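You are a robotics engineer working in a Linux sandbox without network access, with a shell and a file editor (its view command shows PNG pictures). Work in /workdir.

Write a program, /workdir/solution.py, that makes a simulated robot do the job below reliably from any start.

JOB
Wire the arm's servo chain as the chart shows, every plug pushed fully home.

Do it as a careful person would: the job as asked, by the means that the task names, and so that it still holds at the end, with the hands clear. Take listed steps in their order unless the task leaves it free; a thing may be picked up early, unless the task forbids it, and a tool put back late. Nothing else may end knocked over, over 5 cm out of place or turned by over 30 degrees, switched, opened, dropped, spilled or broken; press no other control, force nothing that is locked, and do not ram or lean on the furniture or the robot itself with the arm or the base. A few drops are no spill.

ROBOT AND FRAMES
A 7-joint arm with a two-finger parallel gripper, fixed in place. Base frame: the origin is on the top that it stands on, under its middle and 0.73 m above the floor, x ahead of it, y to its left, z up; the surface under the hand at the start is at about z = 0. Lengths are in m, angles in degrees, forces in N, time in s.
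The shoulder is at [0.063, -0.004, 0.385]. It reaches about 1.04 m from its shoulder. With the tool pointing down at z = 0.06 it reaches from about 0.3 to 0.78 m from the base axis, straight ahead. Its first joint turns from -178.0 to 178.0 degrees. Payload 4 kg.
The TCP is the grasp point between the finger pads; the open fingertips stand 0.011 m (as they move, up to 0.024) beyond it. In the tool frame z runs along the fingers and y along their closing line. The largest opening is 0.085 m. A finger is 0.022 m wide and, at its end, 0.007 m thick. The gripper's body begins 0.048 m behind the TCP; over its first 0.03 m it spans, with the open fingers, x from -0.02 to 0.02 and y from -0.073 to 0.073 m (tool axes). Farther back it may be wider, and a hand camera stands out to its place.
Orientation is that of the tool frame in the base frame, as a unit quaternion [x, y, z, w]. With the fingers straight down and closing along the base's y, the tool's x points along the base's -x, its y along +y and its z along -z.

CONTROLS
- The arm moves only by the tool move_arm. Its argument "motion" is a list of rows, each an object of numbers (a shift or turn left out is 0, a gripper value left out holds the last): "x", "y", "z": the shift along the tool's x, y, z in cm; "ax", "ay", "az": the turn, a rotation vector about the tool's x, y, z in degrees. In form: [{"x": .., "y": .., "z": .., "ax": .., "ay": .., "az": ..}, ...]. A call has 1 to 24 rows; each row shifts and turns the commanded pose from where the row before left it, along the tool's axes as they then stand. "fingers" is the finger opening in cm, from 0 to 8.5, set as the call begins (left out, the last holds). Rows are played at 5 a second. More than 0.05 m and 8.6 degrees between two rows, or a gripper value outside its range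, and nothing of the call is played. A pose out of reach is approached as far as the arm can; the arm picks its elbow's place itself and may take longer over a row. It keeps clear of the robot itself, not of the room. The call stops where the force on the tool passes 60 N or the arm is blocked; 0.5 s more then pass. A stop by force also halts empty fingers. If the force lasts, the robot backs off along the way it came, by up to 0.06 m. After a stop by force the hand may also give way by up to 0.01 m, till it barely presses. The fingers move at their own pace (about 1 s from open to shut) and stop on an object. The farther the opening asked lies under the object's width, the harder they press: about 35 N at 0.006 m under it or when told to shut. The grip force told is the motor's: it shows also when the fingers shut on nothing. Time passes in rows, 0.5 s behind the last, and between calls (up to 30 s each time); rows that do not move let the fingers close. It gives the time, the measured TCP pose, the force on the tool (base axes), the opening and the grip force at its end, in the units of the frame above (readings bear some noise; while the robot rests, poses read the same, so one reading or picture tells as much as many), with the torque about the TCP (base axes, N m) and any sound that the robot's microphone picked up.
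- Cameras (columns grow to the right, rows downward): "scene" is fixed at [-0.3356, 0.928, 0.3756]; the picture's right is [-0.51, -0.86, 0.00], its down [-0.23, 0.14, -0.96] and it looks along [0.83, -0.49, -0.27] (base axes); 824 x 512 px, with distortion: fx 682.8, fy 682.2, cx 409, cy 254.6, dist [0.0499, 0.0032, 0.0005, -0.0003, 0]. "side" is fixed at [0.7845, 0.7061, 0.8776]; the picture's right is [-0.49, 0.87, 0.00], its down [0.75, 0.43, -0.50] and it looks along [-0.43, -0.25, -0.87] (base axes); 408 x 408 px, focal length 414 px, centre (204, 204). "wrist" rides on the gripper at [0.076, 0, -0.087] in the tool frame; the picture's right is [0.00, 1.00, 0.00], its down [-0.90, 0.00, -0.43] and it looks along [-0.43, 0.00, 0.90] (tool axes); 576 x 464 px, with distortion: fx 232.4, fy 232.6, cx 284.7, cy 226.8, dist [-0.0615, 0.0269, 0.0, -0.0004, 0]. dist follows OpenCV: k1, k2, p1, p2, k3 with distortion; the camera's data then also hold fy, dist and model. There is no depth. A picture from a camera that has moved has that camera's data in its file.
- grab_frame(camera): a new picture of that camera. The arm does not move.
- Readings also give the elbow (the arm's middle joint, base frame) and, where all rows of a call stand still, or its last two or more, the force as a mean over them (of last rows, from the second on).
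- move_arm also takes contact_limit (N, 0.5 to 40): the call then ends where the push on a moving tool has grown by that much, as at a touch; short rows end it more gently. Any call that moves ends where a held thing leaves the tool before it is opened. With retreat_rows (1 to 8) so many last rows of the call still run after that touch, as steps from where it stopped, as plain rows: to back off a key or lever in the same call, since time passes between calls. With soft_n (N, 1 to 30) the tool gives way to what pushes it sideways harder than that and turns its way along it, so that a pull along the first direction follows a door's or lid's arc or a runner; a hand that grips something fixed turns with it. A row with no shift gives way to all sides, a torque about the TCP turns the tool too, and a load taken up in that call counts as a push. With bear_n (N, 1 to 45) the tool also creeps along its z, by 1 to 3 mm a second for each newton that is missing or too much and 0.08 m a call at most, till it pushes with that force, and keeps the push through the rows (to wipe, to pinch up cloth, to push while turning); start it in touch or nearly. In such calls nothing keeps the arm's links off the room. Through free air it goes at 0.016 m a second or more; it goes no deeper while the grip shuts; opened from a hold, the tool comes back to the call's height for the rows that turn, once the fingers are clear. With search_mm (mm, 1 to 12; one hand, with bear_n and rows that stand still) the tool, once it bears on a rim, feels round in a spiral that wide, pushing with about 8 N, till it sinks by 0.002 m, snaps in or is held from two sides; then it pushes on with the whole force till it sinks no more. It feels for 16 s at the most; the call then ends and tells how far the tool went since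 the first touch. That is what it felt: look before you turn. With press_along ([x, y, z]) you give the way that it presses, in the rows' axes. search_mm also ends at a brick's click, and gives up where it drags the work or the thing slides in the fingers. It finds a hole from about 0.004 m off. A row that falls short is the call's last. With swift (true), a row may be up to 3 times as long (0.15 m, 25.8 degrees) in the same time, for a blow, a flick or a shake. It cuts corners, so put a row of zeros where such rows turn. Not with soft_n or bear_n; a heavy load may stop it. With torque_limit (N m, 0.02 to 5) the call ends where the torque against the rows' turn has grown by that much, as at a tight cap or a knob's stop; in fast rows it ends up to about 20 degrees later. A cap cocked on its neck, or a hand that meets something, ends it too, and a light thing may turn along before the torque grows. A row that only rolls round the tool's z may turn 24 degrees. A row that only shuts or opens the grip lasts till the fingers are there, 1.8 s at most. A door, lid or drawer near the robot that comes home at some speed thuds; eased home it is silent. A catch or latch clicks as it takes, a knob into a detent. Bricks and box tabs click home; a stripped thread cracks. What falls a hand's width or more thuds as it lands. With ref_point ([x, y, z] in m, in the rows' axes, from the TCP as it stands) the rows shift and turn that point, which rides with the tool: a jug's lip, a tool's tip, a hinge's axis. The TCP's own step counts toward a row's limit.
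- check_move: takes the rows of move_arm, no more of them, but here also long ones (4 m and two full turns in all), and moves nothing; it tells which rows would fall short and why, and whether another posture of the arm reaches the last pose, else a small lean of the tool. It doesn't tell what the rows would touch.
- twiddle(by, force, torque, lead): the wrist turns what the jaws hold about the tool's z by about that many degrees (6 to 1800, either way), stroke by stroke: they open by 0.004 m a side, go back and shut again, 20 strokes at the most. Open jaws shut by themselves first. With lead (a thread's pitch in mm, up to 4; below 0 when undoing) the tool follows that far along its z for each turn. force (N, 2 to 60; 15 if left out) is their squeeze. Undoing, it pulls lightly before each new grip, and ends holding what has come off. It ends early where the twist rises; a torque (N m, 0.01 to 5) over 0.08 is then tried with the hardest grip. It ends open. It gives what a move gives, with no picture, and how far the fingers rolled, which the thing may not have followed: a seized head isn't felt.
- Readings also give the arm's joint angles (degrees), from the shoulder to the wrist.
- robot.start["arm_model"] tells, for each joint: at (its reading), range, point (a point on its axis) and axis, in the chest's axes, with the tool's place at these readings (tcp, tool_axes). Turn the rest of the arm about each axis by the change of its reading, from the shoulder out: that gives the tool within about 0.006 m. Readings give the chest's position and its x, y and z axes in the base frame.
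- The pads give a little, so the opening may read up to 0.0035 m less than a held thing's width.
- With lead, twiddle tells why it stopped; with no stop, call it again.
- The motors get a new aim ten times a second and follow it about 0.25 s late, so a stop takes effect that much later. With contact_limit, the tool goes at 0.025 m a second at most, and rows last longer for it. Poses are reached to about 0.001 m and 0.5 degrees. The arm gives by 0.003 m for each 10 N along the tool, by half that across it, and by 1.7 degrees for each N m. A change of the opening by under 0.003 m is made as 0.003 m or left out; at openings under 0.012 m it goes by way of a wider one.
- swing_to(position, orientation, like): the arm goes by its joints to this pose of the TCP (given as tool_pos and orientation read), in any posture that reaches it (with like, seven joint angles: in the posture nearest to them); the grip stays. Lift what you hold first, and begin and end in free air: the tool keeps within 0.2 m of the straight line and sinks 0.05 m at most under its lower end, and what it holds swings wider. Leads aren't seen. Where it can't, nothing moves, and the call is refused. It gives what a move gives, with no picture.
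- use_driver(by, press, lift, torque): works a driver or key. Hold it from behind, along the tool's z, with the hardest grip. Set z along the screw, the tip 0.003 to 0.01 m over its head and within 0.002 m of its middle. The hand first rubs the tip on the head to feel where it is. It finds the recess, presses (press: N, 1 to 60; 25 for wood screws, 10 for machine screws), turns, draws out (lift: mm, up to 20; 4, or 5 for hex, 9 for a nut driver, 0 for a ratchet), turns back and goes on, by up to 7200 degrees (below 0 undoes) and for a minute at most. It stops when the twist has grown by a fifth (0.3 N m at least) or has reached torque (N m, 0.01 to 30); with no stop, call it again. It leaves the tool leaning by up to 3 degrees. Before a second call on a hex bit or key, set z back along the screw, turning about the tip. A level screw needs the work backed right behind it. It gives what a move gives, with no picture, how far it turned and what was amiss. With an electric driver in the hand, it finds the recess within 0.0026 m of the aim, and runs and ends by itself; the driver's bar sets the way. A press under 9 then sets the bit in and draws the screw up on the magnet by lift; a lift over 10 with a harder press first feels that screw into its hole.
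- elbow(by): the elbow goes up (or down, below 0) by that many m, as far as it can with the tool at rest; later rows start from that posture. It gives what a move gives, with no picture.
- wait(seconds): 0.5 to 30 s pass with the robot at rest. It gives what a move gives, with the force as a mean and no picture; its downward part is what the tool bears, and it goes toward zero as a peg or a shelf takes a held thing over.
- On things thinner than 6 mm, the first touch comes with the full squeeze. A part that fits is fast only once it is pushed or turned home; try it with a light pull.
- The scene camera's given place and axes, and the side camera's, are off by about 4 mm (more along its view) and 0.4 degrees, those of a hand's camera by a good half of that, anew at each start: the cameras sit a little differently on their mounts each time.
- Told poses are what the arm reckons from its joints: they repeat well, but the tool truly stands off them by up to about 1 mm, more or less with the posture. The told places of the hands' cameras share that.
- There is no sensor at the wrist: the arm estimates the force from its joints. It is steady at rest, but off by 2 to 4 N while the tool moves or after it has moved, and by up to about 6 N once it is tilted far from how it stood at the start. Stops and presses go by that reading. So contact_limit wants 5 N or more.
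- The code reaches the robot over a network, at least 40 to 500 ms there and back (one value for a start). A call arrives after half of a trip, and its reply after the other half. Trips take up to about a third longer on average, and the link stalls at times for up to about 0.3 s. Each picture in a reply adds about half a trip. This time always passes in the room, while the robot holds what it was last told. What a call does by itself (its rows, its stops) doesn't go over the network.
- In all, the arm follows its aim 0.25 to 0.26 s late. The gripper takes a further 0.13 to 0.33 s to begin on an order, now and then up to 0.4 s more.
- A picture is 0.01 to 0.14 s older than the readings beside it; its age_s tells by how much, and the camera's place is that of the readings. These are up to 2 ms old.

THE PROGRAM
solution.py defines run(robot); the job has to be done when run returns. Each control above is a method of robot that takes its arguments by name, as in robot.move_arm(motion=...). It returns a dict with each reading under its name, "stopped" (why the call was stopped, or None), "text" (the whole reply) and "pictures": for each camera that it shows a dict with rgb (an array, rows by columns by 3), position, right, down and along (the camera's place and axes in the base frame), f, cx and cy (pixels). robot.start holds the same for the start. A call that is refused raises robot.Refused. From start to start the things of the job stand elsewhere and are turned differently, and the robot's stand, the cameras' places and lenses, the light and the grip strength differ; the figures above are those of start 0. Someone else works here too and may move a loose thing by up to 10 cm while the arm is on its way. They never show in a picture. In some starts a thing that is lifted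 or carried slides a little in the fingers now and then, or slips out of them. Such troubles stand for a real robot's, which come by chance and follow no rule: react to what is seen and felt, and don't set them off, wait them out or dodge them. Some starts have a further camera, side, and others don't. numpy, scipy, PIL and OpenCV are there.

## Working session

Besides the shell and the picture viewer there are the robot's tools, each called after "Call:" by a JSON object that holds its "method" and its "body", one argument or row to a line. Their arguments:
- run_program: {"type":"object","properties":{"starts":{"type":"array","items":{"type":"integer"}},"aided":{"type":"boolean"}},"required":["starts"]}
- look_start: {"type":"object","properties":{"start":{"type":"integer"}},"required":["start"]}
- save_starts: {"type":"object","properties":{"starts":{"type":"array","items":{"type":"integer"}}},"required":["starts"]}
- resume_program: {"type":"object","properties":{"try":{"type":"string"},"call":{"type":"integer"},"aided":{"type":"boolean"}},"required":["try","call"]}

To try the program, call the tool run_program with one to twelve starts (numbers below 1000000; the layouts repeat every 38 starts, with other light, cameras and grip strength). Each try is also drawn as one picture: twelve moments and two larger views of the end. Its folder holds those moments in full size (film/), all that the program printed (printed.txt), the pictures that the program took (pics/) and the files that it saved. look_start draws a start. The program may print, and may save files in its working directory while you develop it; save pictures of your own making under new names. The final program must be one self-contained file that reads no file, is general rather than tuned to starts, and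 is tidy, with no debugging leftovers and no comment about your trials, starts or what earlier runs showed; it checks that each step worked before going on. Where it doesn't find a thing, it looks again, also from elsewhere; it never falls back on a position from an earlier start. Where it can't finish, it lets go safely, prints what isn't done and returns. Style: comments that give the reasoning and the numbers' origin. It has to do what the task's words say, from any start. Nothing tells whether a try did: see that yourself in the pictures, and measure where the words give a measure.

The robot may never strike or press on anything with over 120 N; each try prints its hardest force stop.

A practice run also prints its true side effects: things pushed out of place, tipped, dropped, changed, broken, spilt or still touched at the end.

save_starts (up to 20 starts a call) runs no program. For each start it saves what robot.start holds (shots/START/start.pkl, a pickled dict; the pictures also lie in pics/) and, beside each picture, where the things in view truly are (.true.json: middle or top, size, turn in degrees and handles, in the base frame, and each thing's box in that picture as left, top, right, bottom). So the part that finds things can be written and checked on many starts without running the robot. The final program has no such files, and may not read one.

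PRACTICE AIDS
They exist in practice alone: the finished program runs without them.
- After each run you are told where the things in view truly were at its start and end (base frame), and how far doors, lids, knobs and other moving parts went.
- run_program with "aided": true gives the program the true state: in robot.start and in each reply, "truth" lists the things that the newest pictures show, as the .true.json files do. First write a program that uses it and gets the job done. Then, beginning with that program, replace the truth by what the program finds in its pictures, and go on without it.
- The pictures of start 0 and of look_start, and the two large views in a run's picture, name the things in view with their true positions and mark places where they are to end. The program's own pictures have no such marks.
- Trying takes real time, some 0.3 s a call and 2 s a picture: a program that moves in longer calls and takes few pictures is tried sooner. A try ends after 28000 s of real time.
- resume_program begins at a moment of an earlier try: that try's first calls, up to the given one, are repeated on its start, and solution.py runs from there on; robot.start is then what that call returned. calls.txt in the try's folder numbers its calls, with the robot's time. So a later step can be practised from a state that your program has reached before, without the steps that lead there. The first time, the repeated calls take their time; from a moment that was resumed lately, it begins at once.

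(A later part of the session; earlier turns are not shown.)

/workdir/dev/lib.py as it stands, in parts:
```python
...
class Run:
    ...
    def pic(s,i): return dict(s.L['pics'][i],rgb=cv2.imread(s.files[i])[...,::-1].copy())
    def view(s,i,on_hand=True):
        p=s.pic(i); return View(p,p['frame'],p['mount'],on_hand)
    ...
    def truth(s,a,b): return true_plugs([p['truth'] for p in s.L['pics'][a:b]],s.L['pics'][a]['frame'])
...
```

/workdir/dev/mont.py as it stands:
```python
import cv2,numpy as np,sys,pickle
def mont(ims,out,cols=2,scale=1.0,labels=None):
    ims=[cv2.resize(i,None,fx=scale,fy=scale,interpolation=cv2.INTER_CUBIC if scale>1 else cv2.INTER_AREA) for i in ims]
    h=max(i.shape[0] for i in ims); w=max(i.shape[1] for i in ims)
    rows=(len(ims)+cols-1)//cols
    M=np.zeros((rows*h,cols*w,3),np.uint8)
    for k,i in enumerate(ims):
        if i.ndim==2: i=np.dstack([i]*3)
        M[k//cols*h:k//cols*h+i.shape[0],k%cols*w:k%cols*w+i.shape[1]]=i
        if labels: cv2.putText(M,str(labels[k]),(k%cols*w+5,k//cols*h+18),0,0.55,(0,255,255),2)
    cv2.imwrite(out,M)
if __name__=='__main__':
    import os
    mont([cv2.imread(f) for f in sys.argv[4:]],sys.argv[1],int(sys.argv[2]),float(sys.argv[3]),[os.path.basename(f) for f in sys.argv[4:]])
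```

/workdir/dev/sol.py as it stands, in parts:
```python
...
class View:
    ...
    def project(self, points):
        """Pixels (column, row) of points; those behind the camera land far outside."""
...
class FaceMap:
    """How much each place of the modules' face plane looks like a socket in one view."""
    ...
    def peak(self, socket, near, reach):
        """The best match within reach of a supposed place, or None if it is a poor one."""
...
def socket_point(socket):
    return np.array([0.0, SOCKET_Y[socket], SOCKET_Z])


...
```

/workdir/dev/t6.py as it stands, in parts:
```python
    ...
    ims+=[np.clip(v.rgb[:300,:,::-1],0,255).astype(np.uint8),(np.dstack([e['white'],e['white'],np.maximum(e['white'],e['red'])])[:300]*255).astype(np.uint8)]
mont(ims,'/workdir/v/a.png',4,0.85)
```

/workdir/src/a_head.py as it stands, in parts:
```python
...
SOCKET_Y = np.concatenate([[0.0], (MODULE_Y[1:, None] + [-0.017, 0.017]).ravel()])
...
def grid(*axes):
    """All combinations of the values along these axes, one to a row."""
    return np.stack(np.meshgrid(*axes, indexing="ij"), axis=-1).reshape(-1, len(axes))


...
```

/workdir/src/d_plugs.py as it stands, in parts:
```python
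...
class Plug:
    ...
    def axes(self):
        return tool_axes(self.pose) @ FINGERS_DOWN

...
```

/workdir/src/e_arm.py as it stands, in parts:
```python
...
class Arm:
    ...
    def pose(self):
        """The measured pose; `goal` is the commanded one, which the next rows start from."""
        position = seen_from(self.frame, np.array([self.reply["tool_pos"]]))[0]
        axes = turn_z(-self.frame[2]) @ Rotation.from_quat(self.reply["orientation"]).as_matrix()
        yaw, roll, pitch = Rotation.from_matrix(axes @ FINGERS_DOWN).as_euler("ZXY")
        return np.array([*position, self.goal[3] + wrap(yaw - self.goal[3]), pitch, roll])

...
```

```bash
cd /workdir/dev && python - <<'E'
from lib import *
ims=[];lab=[]
for n,idx in (('011_start0',(40,41,14,32)),('011_start4',(83,84,23,50)),('011_start28',(29,30,56,57))):
    r=Run(n)
    for i in idx:
        im=r.pic(i)['rgb'][190:380,215:355,::-1].astype(float); ims.append(np.clip(im*1.3,0,255).astype(np.uint8)); lab.append(n[4:]+' %d'%i)
mont(ims,'/workdir/v/a.png',6,2.2,lab)
for n,idx in (('011_start4',(23,50)),('011_start28',(14,30,39,57))):
  r=Run(n)
  for i in idx:
    p=r.L['pics'][i]; t=min(r.truth(i,i+1),key=lambda t:np.linalg.norm(t[1]-p['tool'][:3]))
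    print(n,i,np.round(p['tool']*np.repeat([1e3,57.3],3),1),np.round(t[1]*1e3,1),round(np.degrees(t[2]),1),t[3:])
E
grep -B16 'push (16.7 1.9' ../runs/011_start4/trace.txt | cut -c1-110 | head -9;  grep -B16 'push (25.5' ../runs/011_start4/trace.txt | cut -c1-110 | tail -12; grep -B22 'push (21.2 6.5' ../runs/011_start28/trace.txt | cut -c1-110 | tail -14
```

```text
011_start4 23 [38.2 -0.  62.6  0.   0.   0. ] [34.4  0.  42. ] 0.1 (90, [0.016, 0.015, 0.044], [0.034, 0.05])
011_start4 50 [ 5.020e+01  1.218e+02  6.350e+01  1.000e-01 -2.000e-01 -1.000e-01] [ 38.7 123.1  42. ] 0.1 (90, [0.016, 0.015, 0.047], [0.034, 0.049])
011_start28 14 [40.6 88.4 64.1 -0.3 -6.   0.2] [34.2 88.1 43. ] 0.1 (90, [0.016, 0.015, 0.044], [0.034, 0.051])
011_start28 30 [ 42.9   6.4  61.6   0.    0.1 -17.9] [33.6  1.1 43. ] -0.9 (92, [0.016, 0.015, 0.044], [0.033, 0.054])
011_start28 39 [ 46.5   6.6  63.7   0.2  -0.  -18.2] [36.4 -0.3 43. ] 0.1 (90, [0.016, 0.015, 0.044], [0.034, 0.052])
011_start28 57 [ 43.3   7.9  64.1  -0.   -0.  -18.3] [35.   1.1 42. ] 0.1 (90, [0.016, 0.015, 0.044], [0.033, 0.05])
  64.0    mv (9.2 89.1 64.4|-0 2 0) at (20.9 87.5 64.2|0 -0 0) F [15.  -3.1 -9.4] w 16.1  
  65.1    mv (3.1 89.1 64.4|-0 2 0) at (17.0 87.6 64.3|-0 -0 -0) F [20.4 -6.2 -9.8] w 16.1  ['heard: snap']
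  66.3    mv (17.0 89.1 64.4|-0 -0 0) at (17.2 87.7 64.1|-0 -0 -0) F [ 3.1 -3.7 -2.9] w 16.1  
  66.3  push (16.6 89.1 63.6|0 0 0) True
  79.0 survey 1 pics 15 20 cpu 9 costs [7, 11, 8, 8, 8] [[1]]
  79.0 next red (210.1 -27.7 7.2|82 -1 -4) -> 0 pick
  94.0  close (210.2 -27.6 7.5|81 0 0) pics 20
 101.4  take (210.8 -23.7 28.5|81 0 0) open 32 cost 0.08 w 16.1
 105.2  aim 1.90
 314.2    mv (14.4 120.2 63.9|-0 2 0) at (14.8 120.3 64.2|0 1 -0) F [ 0.4 -0.3 -1.4] w 16.1  
 315.8    mv (-1.9 120.2 63.9|-0 2 0) at (10.8 119.8 64.1|0 0 0) F [16.7 -0.7 -8.7] w 16.1  
 316.9    mv (-9.6 120.2 63.9|-0 2 0) at (10.8 119.8 64.2|-0 0 1) F [ 29.5  -2.5 -14.8] w 16.1  
 317.7    mv (-11.2 120.2 63.9|-0 3 0) at (10.8 119.8 64.2|-0 0 1) F [29.6 -2.4 -9.5] w 16.1  
 318.8    mv (-15.4 120.2 63.9|-0 3 0) at (10.8 119.7 64.3|-0 0 1) F [ 35.8  -3.6 -12.3] w 16.1  
 323.5    mv (27.5 121.8 68.7|-0 0 0) at (27.9 121.8 68.4|0 0 0) F [ 0.7  0.5 -4.9] w 16.1  
 324.7    mv (16.0 121.8 68.7|-0 2 0) at (15.7 121.3 69.1|0 1 -0) F [ 1.2  0.3 -3.5] w 16.1  
 326.2    mv (1.4 121.8 68.7|-0 2 0) at (10.9 121.7 69.0|0 0 0) F [12.  -0.9 -7.8] w 16.1  
 327.4    mv (-8.5 121.8 68.7|-0 2 0) at (10.7 121.6 69.1|0 0 0) F [ 27.9  -2.5 -13.5] w 16.1  
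 328.2    mv (-10.0 121.8 68.7|-0 3 0) at (10.7 121.6 69.2|0 0 0) F [ 29.7  -2.5 -13.9] w 16.1  
 329.1    mv (-13.1 121.8 68.7|-0 3 0) at (10.7 121.6 69.2|0 0 1) F [ 33.8  -3.7 -15.3] w 16.1  
 331.4  push (25.5 122.0 63.3|0 0 0) False
 106.0  shifted to (95.6 99.0 117.0|61 30 -8)
 118.3 survey 2 pics 22 27 cpu 8 costs [8, 11, 8, 15, 8] [[1]]
 118.3 next red (75.8 30.5 7.6|47 4 -2) -> 0 pick
 131.5  close (75.4 31.3 7.5|47 0 0) pics 27
 138.9  take (78.5 39.3 28.5|47 0 -8) open 32 cost 0.58 w 16.4
 143.1  aim 0.00
 143.1  slide 0.0 pic 30
 145.8    mv (20.2 6.9 62.0|0 0 -18) at (28.8 7.0 60.7|1 -1 -18) F [11.  -3.  -5.2] w 16.4  
 149.6    mv (20.2 6.6 65.3|-0 0 -18) at (31.3 9.1 66.8|0 -1 -18) F [14.2 -1.2 -1.2] w 16.0  
 153.3    mv (20.2 6.5 59.5|0 -0 -18) at (28.8 7.1 60.6|0 -1 -18) F [12.  -3.6 -4.9] w 16.0  
 157.0    mv (20.2 8.7 61.2|0 0 -18) at (31.2 9.1 62.5|0 -1 -18) F [13.7 -3.7 -3.7] w 16.0  
 160.7    mv (20.2 4.4 62.2|0 0 -18) at (28.7 7.1 60.7|0 -1 -18) F [ 9.1  0.2 -5.7] w 16.0  
 164.2    mv (20.2 6.9 66.9|0 0 -18) at (30.9 7.9 68.8|0 -2 -18) F [12.7 -3.5 -2.8] w 16.0  
 165.5  push (21.2 6.5 61.9|0 0 -18) False
```

View /workdir/v/a.png

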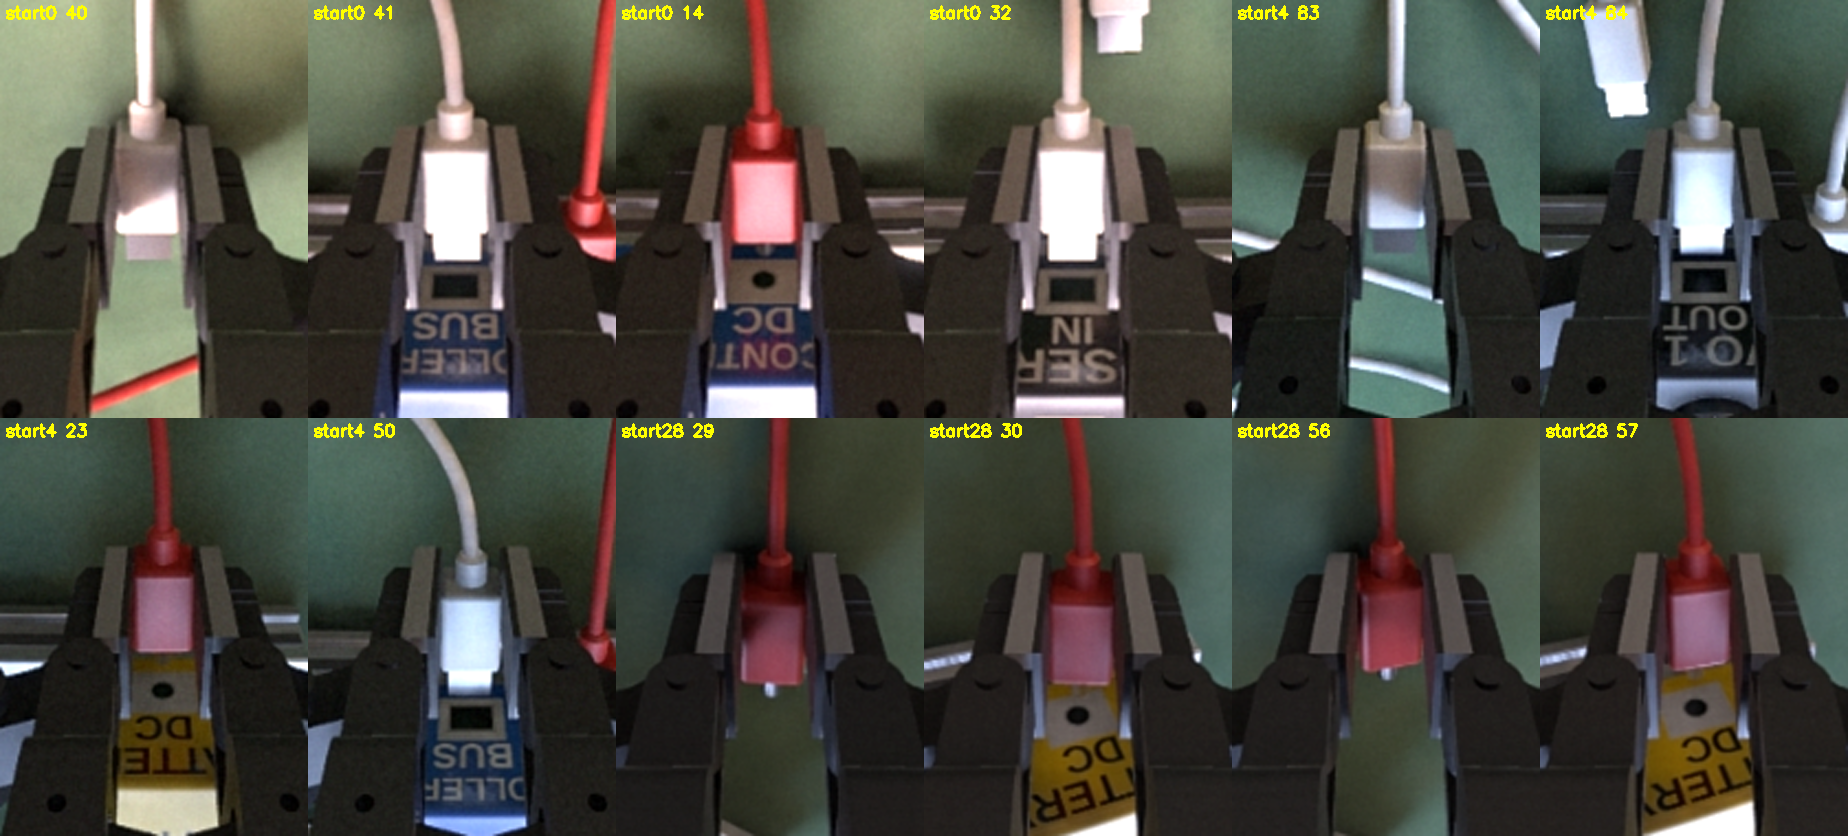

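```bash
cd /workdir/dev && grep -A8 'pic 50$' ../runs/011_start4/trace.txt | cut -c1-110; cat > t9.py <<'E'
from lib import *
import re
def edges(v):
    l=np.log(cv2.GaussianBlur(v.rgb,(0,0),0.8)+15)
    g=np.hypot(cv2.Sobel(l,-1,0,1),0.5*cv2.Sobel(l,-1,1,0)).max(-1)/8
    return g/(g+0.04)
for n in sys.argv[1:]:
    r=Run(n); out=[]
    for m in re.finditer(r'slide \S+ pic (\d+)',open(r.d+'/trace.txt').read()):
        i=int(m[1]); a,b=r.view(i-1,False),r.view(i,False)
        cl=[e for e in r.L['ev'] if e['kind']=='close' and e['pics'][1]<=i][-1]; plug=Plug(cl['colour'],cl['pose'])
        c=a.project(plug.pose[:3]+grid([-0.016,0.027],[-0.0055,0.0055],[0.005])@plug.axes.T)
        (l,t),(rr,bb)=c.min(0).astype(int),c.max(0).astype(int)+1
        M=cv2.matchTemplate(edges(b)[t-24:bb+24,l-2:rr+2],edges(a)[t:bb,l:rr],cv2.TM_CCOEFF_NORMED).max(1)
        k=np.argmax(M); tool=r.L['pics'][i]['tool']; s=int(np.argmin(abs(SOCKET_Y-tool[1])))
        h=FaceMap(b,SOCKET_Y[s]+np.array([-.02,.02]),.02).peak(s,socket_point(s),.003)
        tp=min(r.truth(i,i+1),key=lambda t:np.linalg.norm(t[1]-tool[:3]))
        out.append('%d:%d(%.2f/%.2f)'%(i,k-24,M[k],np.delete(M,range(max(k-2,0),min(k+3,49))).max())+(' h%.1f,%.1f'%tuple((h-socket_point(s))[1:]*1e3) if h is not None else ' h-'))
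    print(n,'  '.join(out))
E
python t9.py 010_start4 011_start0 011_start4 011_start28
```

```text
 270.4  slide 0.0 pic 50
 273.1    mv (27.5 121.3 63.5|0 0 0) at (31.2 121.2 63.6|-0 -1 0) F [ 5.1 -2.5 -6.5] w 16.1  
 274.4    mv (18.0 121.3 63.5|0 2 0) at (29.2 121.2 64.3|-0 -0 0) F [14.6 -3.3 -9.5] w 16.1  
 275.4    mv (11.7 121.3 63.5|0 2 0) at (28.4 121.4 65.0|-0 -1 0) F [ 22.1  -3.9 -10.7] w 16.1  
 276.2    mv (7.9 121.3 63.5|0 2 0) at (28.1 121.3 65.4|-1 -0 0) F [ 27.2  -3.5 -11.9] w 16.1  
 277.1    mv (4.8 121.3 63.5|0 3 0) at (27.6 121.1 65.8|-0 -0 1) F [ 29.4  -4.4 -13.1] w 16.1  
 278.1    mv (0.5 121.3 63.5|0 3 0) at (25.1 121.2 66.4|-0 -1 0) F [ 33.2  -3.8 -11.6] w 16.1  
 282.8    mv (27.5 121.6 66.2|-0 -0 -0) at (31.2 121.4 66.5|-0 -1 0) F [ 4.8  1.  -5.2] w 16.1  
 284.1    mv (18.3 121.6 66.2|-0 2 -0) at (28.5 120.9 66.8|-0 -0 0) F [14.8  0.1 -9.8] w 16.1  
010_start4 14:0(0.79/0.50) h-1.5,0.3  23:0(0.82/0.61) h-1.7,0.6  32:0(0.88/0.59) h-1.0,0.2
011_start0 14:0(0.90/0.72) h-  23:0(0.65/0.52) h-  32:0(0.95/0.78) h-  41:11(0.41/0.40) h-  50:0(0.41/0.34) h-  59:0(0.41/0.37) h-  68:13(0.37/0.36) h-  77:0(0.42/0.32) h-  91:10(0.40/0.38) h-  100:7(0.39/0.35) h-  109:0(0.44/0.30) h-  118:0(0.50/0.23) h-
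011_start4 14:0(0.77/0.48) h1.4,0.3  23:0(0.79/0.56) h1.9,0.9  32:0(0.84/0.63) h1.2,1.1  41:0(0.78/0.65) h0.9,0.3  50:0(0.86/0.68) h-  59:-1(0.77/0.51) h1.8,0.1  68:0(0.94/0.56) h1.0,0.8  84:-1(0.52/0.39) h-  93:0(0.51/0.41) h1.1,0.1  102:-1(0.52/0.47) h-  111:-1(0.53/0.42) h-  120:-1(0.51/0.41) h-2.4,0.2  129:0(0.51/0.42) h1.2,0.3  138:-1(0.52/0.38) h-  147:-1(0.52/0.41) h1.6,0.2
011_start28 14:0(0.92/0.69) h1.3,0.4  30:0(0.78/0.70) h-  39:0(0.83/0.61) h1.4,0.5  48:0(0.90/0.73) h-  57:0(0.86/0.65) h-0.2,0.6  66:0(0.63/0.51) h0.9,0.6  75:0(0.75/0.65) h-0.7,1.1  84:0(0.84/0.64) h-0.3,0.6  93:0(0.69/0.60) h0.1,0.8
```

```bash
cd /workdir; cat mk.sh; wc -l src/*.py dev/*.py; cat src/a_head.py src/b_view.py
```

```text
cd /workdir
if [ "$1" = final ]; then cat src/[a-y]_*.py > solution.py; else cat src/[a-y]_*.py dev/hook.py > solution.py; fi
python -m pyflakes solution.py 2>/dev/null; python -c "import ast;ast.parse(open('solution.py').read())"
    95 src/a_head.py
    60 src/b_view.py
   208 src/c_rail.py
   278 src/d_plugs.py
   143 src/e_arm.py
   153 src/f_plan.py
   293 src/g_job.py
    53 dev/base.py
    15 dev/geo.py
    58 dev/hook.py
    47 dev/lib.py
    14 dev/mont.py
    29 dev/run_collect.py
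  1230 dev/sol.py
     8 dev/t1.py
    19 dev/t2.py
    19 dev/t3.py
    15 dev/t4.py
    27 dev/t5.py
     7 dev/t6.py
    18 dev/t7.py
    12 dev/t8.py
    19 dev/t9.py
  2820 total
"""Wire the servo chain: the red lead from the battery's DC to the controller's DC, then
white leads from BUS to 1 IN, 1 OUT to 2 IN, 2 OUT to 3 IN and 3 OUT to 4 IN.

The program finds the rail of modules, measures its sockets and reads the servos'
numbers. Before every plug it looks over the bench again, finds the plugs and follows
their cables in 3D, so that it knows which two belong together and what lies in the
fingers' way. It takes a plug from above, pushes it in level till it snaps, and checks.

Units are m, N and rad. After the rail is found, all places are in the rail's frame:
its origin is on the bench under the battery's socket, x points out of the modules'
faces, y along the rail towards the servos, z up.
"""
import functools
import itertools
from dataclasses import dataclass

import cv2
import numpy as np
from scipy import ndimage, optimize, special
from scipy.spatial import distance
from scipy.spatial.transform import Rotation

# The rail, as measured in rectified pictures of the hand camera.
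MODULE_Y = np.array([0.0, 0.105, 0.213, 0.315, 0.417, 0.519])  # battery, controller, servos
MODULE_WIDTH = np.array([0.060, 0.075, 0.064, 0.064, 0.064, 0.064])
MODULE_DEPTH = 0.042
MODULE_TOP = 0.073
RAIL_FRONT = 0.014  # of its foot plate
RAIL_HALF = 0.32  # half of its length
SOCKET_Z = 0.042
SOCKET_Y = np.concatenate([[0.0], (MODULE_Y[1:, None] + [-0.017, 0.017]).ravel()])
DC_SOCKETS = (0, 1)
BUS_SOCKET = 2

# A plug, along its axis from the middle of its body towards the cable.
BODY_HALF = np.array([0.013, 0.008, 0.0075])
NOSE = {"white": 0.013, "red": 0.010}
SLEEVE_END = 0.021
CABLE_RADIUS = 0.002
CABLE_LENGTH = 0.335

UP = np.array([0.0, 0.0, 1.0])


class Trouble(Exception):
    """A step failed in a way that the program cannot mend."""


def heading(angle):
    """Level unit vectors for angles about z."""
    return np.stack([np.cos(angle), np.sin(angle), np.zeros_like(angle)], axis=-1)


def wrap(angle):
    return (angle + np.pi) % (2 * np.pi) - np.pi


def ramp(value, low, high):
    """0 at low, 1 at high, straight in between."""
    return np.clip((value - low) / (high - low), 0.0, 1.0)


def grid(*axes):
    """All combinations of the values along these axes, one to a row."""
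    return np.stack(np.meshgrid(*axes, indexing="ij"), axis=-1).reshape(-1, len(axes))


def spread(reach, step):
    """Evenly spaced values from -reach to reach."""
    count = int(round(reach / step))
    return step * np.arange(-count, count + 1)


def placed(poses, points):
    """Points of a model, shape (m, 3), put at level poses (x, y, angle), shape (..., 3)."""
    poses = np.asarray(poses, float)[..., None, :]
    cos, sin = np.cos(poses[..., 2]), np.sin(poses[..., 2])
    x = poses[..., 0] + cos * points[:, 0] - sin * points[:, 1]
    y = poses[..., 1] + sin * points[:, 0] + cos * points[:, 1]
    return np.stack([x, y, np.broadcast_to(points[:, 2], x.shape)], axis=-1)


def seen_from(poses, points):
    """The inverse of placed: points in the frames of level poses."""
    poses = np.asarray(poses, float)[..., None, :]
    cos, sin = np.cos(poses[..., 2]), np.sin(poses[..., 2])
    dx, dy = points[:, 0] - poses[..., 0], points[:, 1] - poses[..., 1]
    x, y = cos * dx + sin * dy, cos * dy - sin * dx
    return np.stack([x, y, np.broadcast_to(points[:, 2], x.shape)], axis=-1)


def turn_z(angle):
    return Rotation.from_rotvec(angle * UP).as_matrix()


# ---------------------------------------------------------------------------- pictures

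# Half of the outline of the gripper in the hand camera, fingers wide open, with a margin
# for the camera's mount: (column - cx) / f and (row - cy) / f, from the middle outwards.
HAND_OUTLINE = np.array([(0.0, 0.66), (0.29, 0.64), (0.44, 0.70), (0.47, 0.58), (0.32, 0.30),
                         (0.32, 0.11), (0.45, 0.11), (0.68, 0.33), (1.08, 0.43), (1.50, 0.80),
                         (1.50, 1.50), (0.0, 1.50)])


class View:
    """A picture with its camera, in the frame whose base pose is `frame` (x, y, angle).

    `mount` corrects the told camera: a shift and a rotation vector in its own axes.
    """

    def __init__(self, picture, frame=(0.0, 0.0, 0.0), mount=np.zeros(6), on_hand=True):
        self.rgb = np.asarray(picture["rgb"], np.float32)
        told = Rotation.from_matrix([picture["right"], picture["down"], picture["along"]])
        position = np.asarray(picture["position"], float) + told.as_matrix().T @ mount[:3]
        self.position = seen_from(frame, position[None])[0]
        self.axes = (Rotation.from_rotvec(mount[3:]) * told).as_matrix() @ turn_z(frame[2])
        self.focal = np.array([picture["f"], picture.get("fy", picture["f"])])
        self.centre = np.array([picture["cx"], picture["cy"]])
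        self.dist = np.asarray(picture.get("dist", np.zeros(5)), float)
        self.clear = np.ones(self.rgb.shape[:2], np.float32)
        if on_hand:
            for side in (-1, 1):
                outline = HAND_OUTLINE * (side, 1) * self.focal + self.centre
                cv2.fillPoly(self.clear, [outline.round().astype(np.int32)], 0.0)

    def project(self, points):
        """Pixels (column, row) of points; those behind the camera land far outside."""
        local = (np.asarray(points) - self.position) @ self.axes.T
        depth = np.maximum(local[..., 2], 1e-4)
        x, y = np.clip(local[..., 0] / depth, -3, 3), np.clip(local[..., 1] / depth, -3, 3)
        k1, k2, p1, p2, k3 = self.dist
        r2 = x * x + y * y
        radial = 1 + r2 * (k1 + r2 * (k2 + r2 * k3))
        column = x * radial + 2 * p1 * x * y + p2 * (r2 + 2 * x * x)
        row = y * radial + p1 * (r2 + 2 * y * y) + 2 * p2 * x * y
        pixels = np.stack([column, row], axis=-1) * self.focal + self.centre
        return np.where(local[..., 2:] > 1e-3, pixels, -1e4)

    def sample(self, image, points):
        """The values of an image of this view at points, 0 outside the picture."""
        pixels = self.project(points).astype(np.float32)
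        flat = pixels.reshape(-1, 2)
        count = len(flat)
        width = 1024  # remap takes no map with a side over 32767
        flat = np.pad(flat, ((0, -count % width), (0, 0))).reshape(-1, width, 2)
        values = cv2.remap(image, flat, None, cv2.INTER_LINEAR)
        return values.reshape(-1, *image.shape[2:])[:count].reshape(pixels.shape[:-1] + image.shape[2:])


def plane(origin, across, down, columns, rows):
    """Points of a flat patch: origin + columns[i] * across + rows[j] * down, at [j, i]."""
    return (np.asarray(origin, float) + columns[None, :, None] * np.asarray(across, float)
            + rows[:, None, None] * np.asarray(down, float))
```

```bash
cd /workdir; cat src/e_arm.py src/f_plan.py
```

```text
# ---------------------------------------------------------------------------- the arm

# A pose of the tool is (x, y, z, yaw, pitch, roll). At zero angles the fingers point down
# and the camera is on the +x side. Pitch leans the hand towards the camera's side, and
# roll then leans it about the level line that a held plug lies along.
FINGERS_DOWN = np.diag([1.0, -1.0, -1.0])
CAMERA_IN_TOOL = np.array([0.076, 0.0, -0.087])
CAMERA_TILT = np.radians(25.5)  # of its view, towards the fingers
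WIDE_OPEN = 0.085


def tool_axes(pose):
    return Rotation.from_euler("ZXY", [pose[3], pose[5], pose[4]]).as_matrix() @ FINGERS_DOWN


def shifted(pose, shift):
    return np.concatenate([pose[:3] + shift, pose[3:]])


def camera_pose(eye, yaw=0.0, pitch=0.0):
    """The tool pose that puts the hand camera at eye."""
    pose = np.array([*eye, yaw, pitch, 0.0])
    return shifted(pose, -tool_axes(pose) @ CAMERA_IN_TOOL)


class Arm:
    """Moves the tool between poses of the working frame and keeps the last readings."""

    def __init__(self, robot):
        self.robot = robot
        self.frame = np.zeros(3)
        self.mount = np.zeros(6)
        self.reply = robot.start
        self.heard = []
        model = robot.start["arm_model"]
        points = np.array(model["point"])
        self.shoulder_in_base = points[1] + robot.start["chest position"]
        self.hand_length = np.linalg.norm(points[5] - model["tcp"])
        # 12 mm short of a straight elbow, where the arm still follows well in all directions.
        self.stretch = (np.linalg.norm(points[3] - points[1])
                        + np.linalg.norm(points[5] - points[3]) - 0.012)
        self.goal = np.zeros(6)
        self.goal = self.pose

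    def use_frame(self, frame):
        """Work in the frame at this base pose from now on."""
        in_base = placed(self.frame, self.goal[None, :3])
        yaw = self.goal[3] + self.frame[2] - frame[2]
        self.goal = np.array([*seen_from(frame, in_base)[0], yaw, *self.goal[4:]])
        self.frame = np.asarray(frame, float)
        # Count the yaw so that turning it to 0 keeps the last joint off its stops.
        ahead = self.last_joint(np.array([0.0, SOCKET_Y[5], 0.0, 0.0]))
        self.goal[3] += ahead - wrap(ahead)

    @property
    def pose(self):
        """The measured pose; `goal` is the commanded one, which the next rows start from."""
        position = seen_from(self.frame, np.array([self.reply["tool_pos"]]))[0]
        axes = turn_z(-self.frame[2]) @ Rotation.from_quat(self.reply["orientation"]).as_matrix()
        yaw, roll, pitch = Rotation.from_matrix(axes @ FINGERS_DOWN).as_euler("ZXY")
        return np.array([*position, self.goal[3] + wrap(yaw - self.goal[3]), pitch, roll])

    @property
    def force(self):
        return turn_z(-self.frame[2]) @ self.reply["ft_force"]

    @property
    def opening(self):
        return self.reply["grip_width"]

    @property
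    def shoulder(self):
        return seen_from(self.frame, self.shoulder_in_base[None])[0]

    def overreach(self, pose):
        """By how much a pose lies beyond the arm's stretch (below 0: within it)."""
        wrist = pose[:3] - self.hand_length * tool_axes(pose)[:, 2]
        return np.linalg.norm(wrist - self.shoulder) - self.stretch

    def last_joint(self, pose):
        """The last joint's angle at a pose: it follows the yaw less the arm's bearing."""
        start, end = (p[:2] - self.shoulder[:2] for p in (self.goal, pose))
        swing = wrap(np.arctan2(end[1], end[0]) - np.arctan2(start[1], start[0]))
        return np.radians(self.reply["joint angles"][6]) + pose[3] - self.goal[3] - swing

    def reaches(self, pose):
        return self.overreach(pose) <= 0 and abs(self.last_joint(pose)) < np.radians(165)

    def drawn_in(self, pose):
        """The pose, shifted level towards the shoulder as far as it takes to reach it."""
        while self.overreach(pose) > 0:
            inward = (self.shoulder - pose[:3]) * (1, 1, 0)
            pose = shifted(pose, 0.005 * inward / np.linalg.norm(inward))
        return pose

    def move(self, *poses, step=0.04, fingers=None, contact_limit=None, rest=0, pressing=False):
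        """Go through the poses in straight lines; False if the arm was stopped.

        Rows are relative, so small errors add up. Unless the arm is `pressing` and gives
        way, a part of what it is off by is therefore taken into account.
        """
        rows, here = [], self.goal
        for pose in poses:
            change = pose - here
            # A row may hold 0.05 m and 8.6 degrees.
            count = int(max(np.linalg.norm(change[:3]) / step, np.abs(change[3:]).sum() / 0.14)) + 1
            for _ in range(count):
                axes, there = tool_axes(here), here + change / count
                shift = 100 * axes.T @ (there - here)[:3]
                turn = Rotation.from_matrix(axes.T @ tool_axes(there)).as_rotvec(degrees=True)
                rows.append(dict(zip(("x", "y", "z", "ax", "ay", "az"), map(float, [*shift, *turn]))))
                here = there
        rows += [{"x": 0.0}] * rest
        options = {}
        if fingers is not None:
            options["fingers"] = float(100 * fingers)
        if contact_limit is not None:
            options["contact_limit"] = contact_limit
        self.heard = []
        for first in range(0, len(rows), 24):
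            self.reply = self.robot.move_arm(motion=rows[first:first + 24], **options)
            self.heard += [line for line in self.reply["text"].splitlines() if line.startswith("heard")]
            if self.reply["stopped"]:
                self.goal = self.pose
                return False
        self.goal = here
        if poses and not pressing:
            self.goal = here + 0.3 * (self.pose - here)
        return True

    def grip(self, opening):
        return self.move(fingers=opening, rest=1)

    def hears(self, sound):
        return any(sound in line for line in self.heard)

    def picture(self):
        return self.robot.grab_frame(camera="wrist")["pictures"]["wrist"]

    def look(self, on_hand=True):
        return View(self.picture(), self.frame, self.mount, on_hand)




# ---------------------------------------------------------------------------- planning

FINGERTIP = 0.0235  # beyond the TCP, at the openings used here
# The hand's outline at heights above the fingertips: its half width across the closing
# line, and how far it stands out beyond a pad along that line.
HAND_HEIGHTS = np.array([0.0, 0.025, 0.037, 0.044, 0.050, 0.070, 0.087])
HAND_ACROSS = np.array([0.011, 0.011, 0.0135, 0.0135, 0.0195, 0.0195, 0.0375])
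HAND_BEYOND = np.array([0.007, 0.010, 0.016, 0.025, 0.033, 0.045, 0.050])
RAIL_EDGES = np.vstack([grid([x], np.arange(-0.05, 0.58, 0.004), [z])
                        for x, z in ((RAIL_FRONT, 0.008), (0.0, 0.03), (0.0, 0.052), (0.0, MODULE_TOP))])


@dataclass
class Grasp:
    pose: np.ndarray
    opening: float
    cost: float
    width: float = 2 * BODY_HALF[1]  # of what the pads close on


def hand_pose(point, yaw, pitch, roll, opening, lowest=0.002):
    """The tool pose with the fingertips round a point, and no corner of them under `lowest`."""
    pose = np.array([*point, yaw, pitch, roll])
    dip = 0.011 * abs(np.sin(pitch)) + (opening / 2 + 0.007) * abs(np.sin(roll))
    # 2.5 mm under a plug's axis the tips hold it well and still pass over cables on the bench.
    pose[2] = max(point[2] - 0.0025, dip + lowest)
    return shifted(pose, -FINGERTIP * tool_axes(pose)[:, 2])


def plug_points(plug):
    """Points on a plug's upper edges, from its nose to its sleeve."""
    local = np.vstack([grid(spread(0.013, 0.0065), spread(0.008, 0.008), [0.0075]),
                       grid([-0.025, -0.019, 0.019], spread(0.005, 0.005), [0.004])])
    return plug.pose[:3] + local @ plug.axes.T


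class Surroundings:
    """What may be in the way of one plug: hard things, and cables that give way."""

    def __init__(self, leads, lead, plug):
        plugs = [other for each in leads for other in each.plugs if other is not plug]
        self.hard = np.vstack([RAIL_EDGES] + [plug_points(other) for other in plugs])
        own = lead.cable_from(plug)[round(0.12 / TRACE_STEP):]
        self.cables = np.vstack([own] + [each.cable for each in leads if each is not lead])
        # Traced heights are good to about 2 mm; what is that low lies on the bench.
        self.cables[self.cables[:, 2] < 0.0055, 2] = CABLE_RADIUS

    def clearances(self, pose, opening):
        """The gaps from the hand to hard things, and from the jaws to cables."""
        gaps = []
        for points, beyond, radius in ((self.hard, HAND_BEYOND, 0.0),
                                       (self.cables, np.full_like(HAND_BEYOND, 0.007), CABLE_RADIUS)):
            x, y, z = ((points - pose[:3]) @ tool_axes(pose)).T
            height = FINGERTIP - z + radius
            beside = np.maximum(np.abs(x) - np.interp(height, HAND_HEIGHTS, HAND_ACROSS),
                                np.abs(y) - opening / 2 - np.interp(height, HAND_HEIGHTS, beyond))
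            gaps.append(np.where(height < -0.0005, 1.0, beside - radius).min())
        return gaps

    def over_nose(self, plug):
        """How far the plug must be drawn back before it can rise without hooking a cable."""
        x, y, z = ((self.cables - plug.pose[:3]) @ plug.axes).T
        over = (np.abs(y) < 0.014) & (z > 0.0) & (x > -0.032) & (x < 0.0)
        return (x[over] + 0.036).max(initial=0.0)

    def carry_height(self, start, end):
        """A height for a plug's axis that takes it over all cables between two places."""
        way = np.linspace(start[:2], end[:2], 30)
        near = distance.cdist(self.cables[:, :2], way).min(axis=1) < 0.045
        return np.clip(self.cables[near, 2].max(initial=0.0) + 0.022, SOCKET_Z + 0.004, 0.085)


def seat_pose(arm, plug, grasp, socket):
    """The tool pose that has the grasped plug home in a socket, or None if there is none."""
    in_hand = (plug.pose[:3] - grasp.pose[:3]) @ tool_axes(grasp.pose) * (1, 0, 1)
    home = socket_point(socket) + (BODY_HALF[0], 0, 0)
    # The red plug's pin is round, so the hand may lean about it to reach farther.
    for roll in np.radians([0, -6, 6, -12, 12, -18, 18, -24, 24] if plug.colour == "red" else [0]):
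        pose = np.array([*home, 0.0, grasp.pose[4] - plug.pose[4], roll])
        pose = shifted(pose, -tool_axes(pose) @ in_hand)
        x, _, z = (np.array([0.0, home[1], MODULE_TOP]) - pose[:3]) @ tool_axes(pose)
        clears_module = -x - np.interp(FINGERTIP - z, HAND_HEIGHTS, HAND_ACROSS) > 0.002
        if clears_module and arm.reaches(shifted(pose, (0.04, 0, 0))):
            return pose
    return None


def plan_pick(arm, around, plug, socket):
    """The best grasp that takes the plug from where it lies into the socket, or None."""
    grasps = []
    for roll, pitch, along, opening in itertools.product(
            np.radians([0, -8, 8, -15, 15]), np.radians([0, -6, -12]), (0.004, 0.008, 0.012), (0.032, 0.025)):
        cost = 3 * abs(roll) + abs(pitch) + 20 * along + 20 * (0.032 - opening)
        if any(cost > grasp.cost for grasp in grasps):
            continue
        pose = hand_pose(plug.point(along), plug.pose[3], plug.pose[4] + pitch, roll, opening)
        gap = min(around.clearances(pose, opening))
        grasp = Grasp(pose, opening, cost + 100 * max(0.006 - gap, 0))
        if gap > 0.0015 and arm.reaches(pose) and seat_pose(arm, plug, grasp, socket) is not None:
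            grasps.append(grasp)
    return min(grasps, key=lambda grasp: grasp.cost, default=None)


def holds_for_shift(arm, around, lead, plug):
    """Ways to take hold of a plug or of the cable behind it, the best first."""
    cable = lead.cable_from(plug)
    places = [(plug.point(along), plug.pose[3], 2 * BODY_HALF[1], 5 * abs(along))
              for along in (0.003, -0.008, 0.015)]
    for step in range(3, 17, 2):
        tangent = cable[step + 2] - cable[step - 2]
        places.append((cable[step], np.arctan2(tangent[1], tangent[0]), 2 * CABLE_RADIUS, 0.3 + 0.03 * step))
    grasps = []
    for (point, yaw, width, cost), skew in itertools.product(places, np.radians([0, -25, 25])):
        yaw = wrap(2 * (yaw + skew)) / 2  # either way round will do
        opening = width + 0.014 + 0.026 * abs(skew)
        for roll, pitch in itertools.product(np.radians([0, -8, 8, -15, 15]), np.radians([0, -15, 15, -30, 30])):
            pose = hand_pose(point, yaw, pitch, roll, opening, lowest=0.0003)
            if arm.reaches(pose):
                gap = min(around.clearances(pose, opening))
                tilt = 2 * abs(roll) + abs(pitch) + abs(skew)
                grasps.append(Grasp(pose, opening, cost + tilt + 100 * max(0.005 - gap, 0), width))
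    return sorted(grasps, key=lambda grasp: grasp.cost)


def plan_shift(arm, around, lead, plug, socket):
    """A hold, and a pose to drag it to, that leave the plug free to be picked; or None."""
    places = []
    for dx, dy, turn in grid(spread(0.09, 0.015), spread(0.09, 0.015), [0.0, 0.5, 1.0]):
        yaw = plug.pose[3] - turn * np.clip(plug.pose[3], -np.pi / 2, np.pi / 2)
        moved = Plug(plug.colour, np.array([plug.pose[0] + dx, plug.pose[1] + dy, BODY_HALF[2], yaw, 0, 0]))
        x, y = moved.pose[:2]
        pose = hand_pose(moved.point(0.004), yaw, 0, 0, 0.032)
        slack = CABLE_LENGTH - np.linalg.norm(moved.point(SLEEVE_END) - lead.cable_from(plug)[-1])
        if not (0.05 < x < 0.21 and -0.03 < y < 0.59) or np.hypot(dx, dy) < 0.02 or slack < 0.08:
            continue
        gap = min(*around.clearances(pose, 0.032),
                  distance.cdist(plug_points(moved)[:, :2], np.vstack([around.hard, around.cables])[:, :2]).min())
        cost = (6 * np.hypot(dx, dy) + 0.4 * abs(yaw - plug.pose[3]) + 0.8 * max(abs(yaw) - 1.4, 0)
                + 60 * max(0.015 - gap, 0) + 20 * max(arm.overreach(pose) + 0.015, 0))
        places.append((cost, moved))
    places.sort(key=lambda place: place[0])
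    plans = []
    for grasp in holds_for_shift(arm, around, lead, plug)[:6]:
        held = seen_from(plug.pose[[0, 1, 3]], grasp.pose[None, :3])
        for cost, moved in places[:40]:
            end = np.array([*placed(moved.pose[[0, 1, 3]], held)[0], *grasp.pose[3:]])
            end[3] += moved.pose[3] - plug.pose[3]
            gaps = np.array([around.clearances(pose, grasp.width) for pose in np.linspace(grasp.pose, end, 8)])
            if arm.reaches(end) and gaps[:, 0].min() > 0:
                plans.append((grasp.cost + cost + 0.15 * np.sum(gaps[:, 1] < 0), grasp, end))
    return min(plans, key=lambda plan: plan[0])[1:] if plans else None
```

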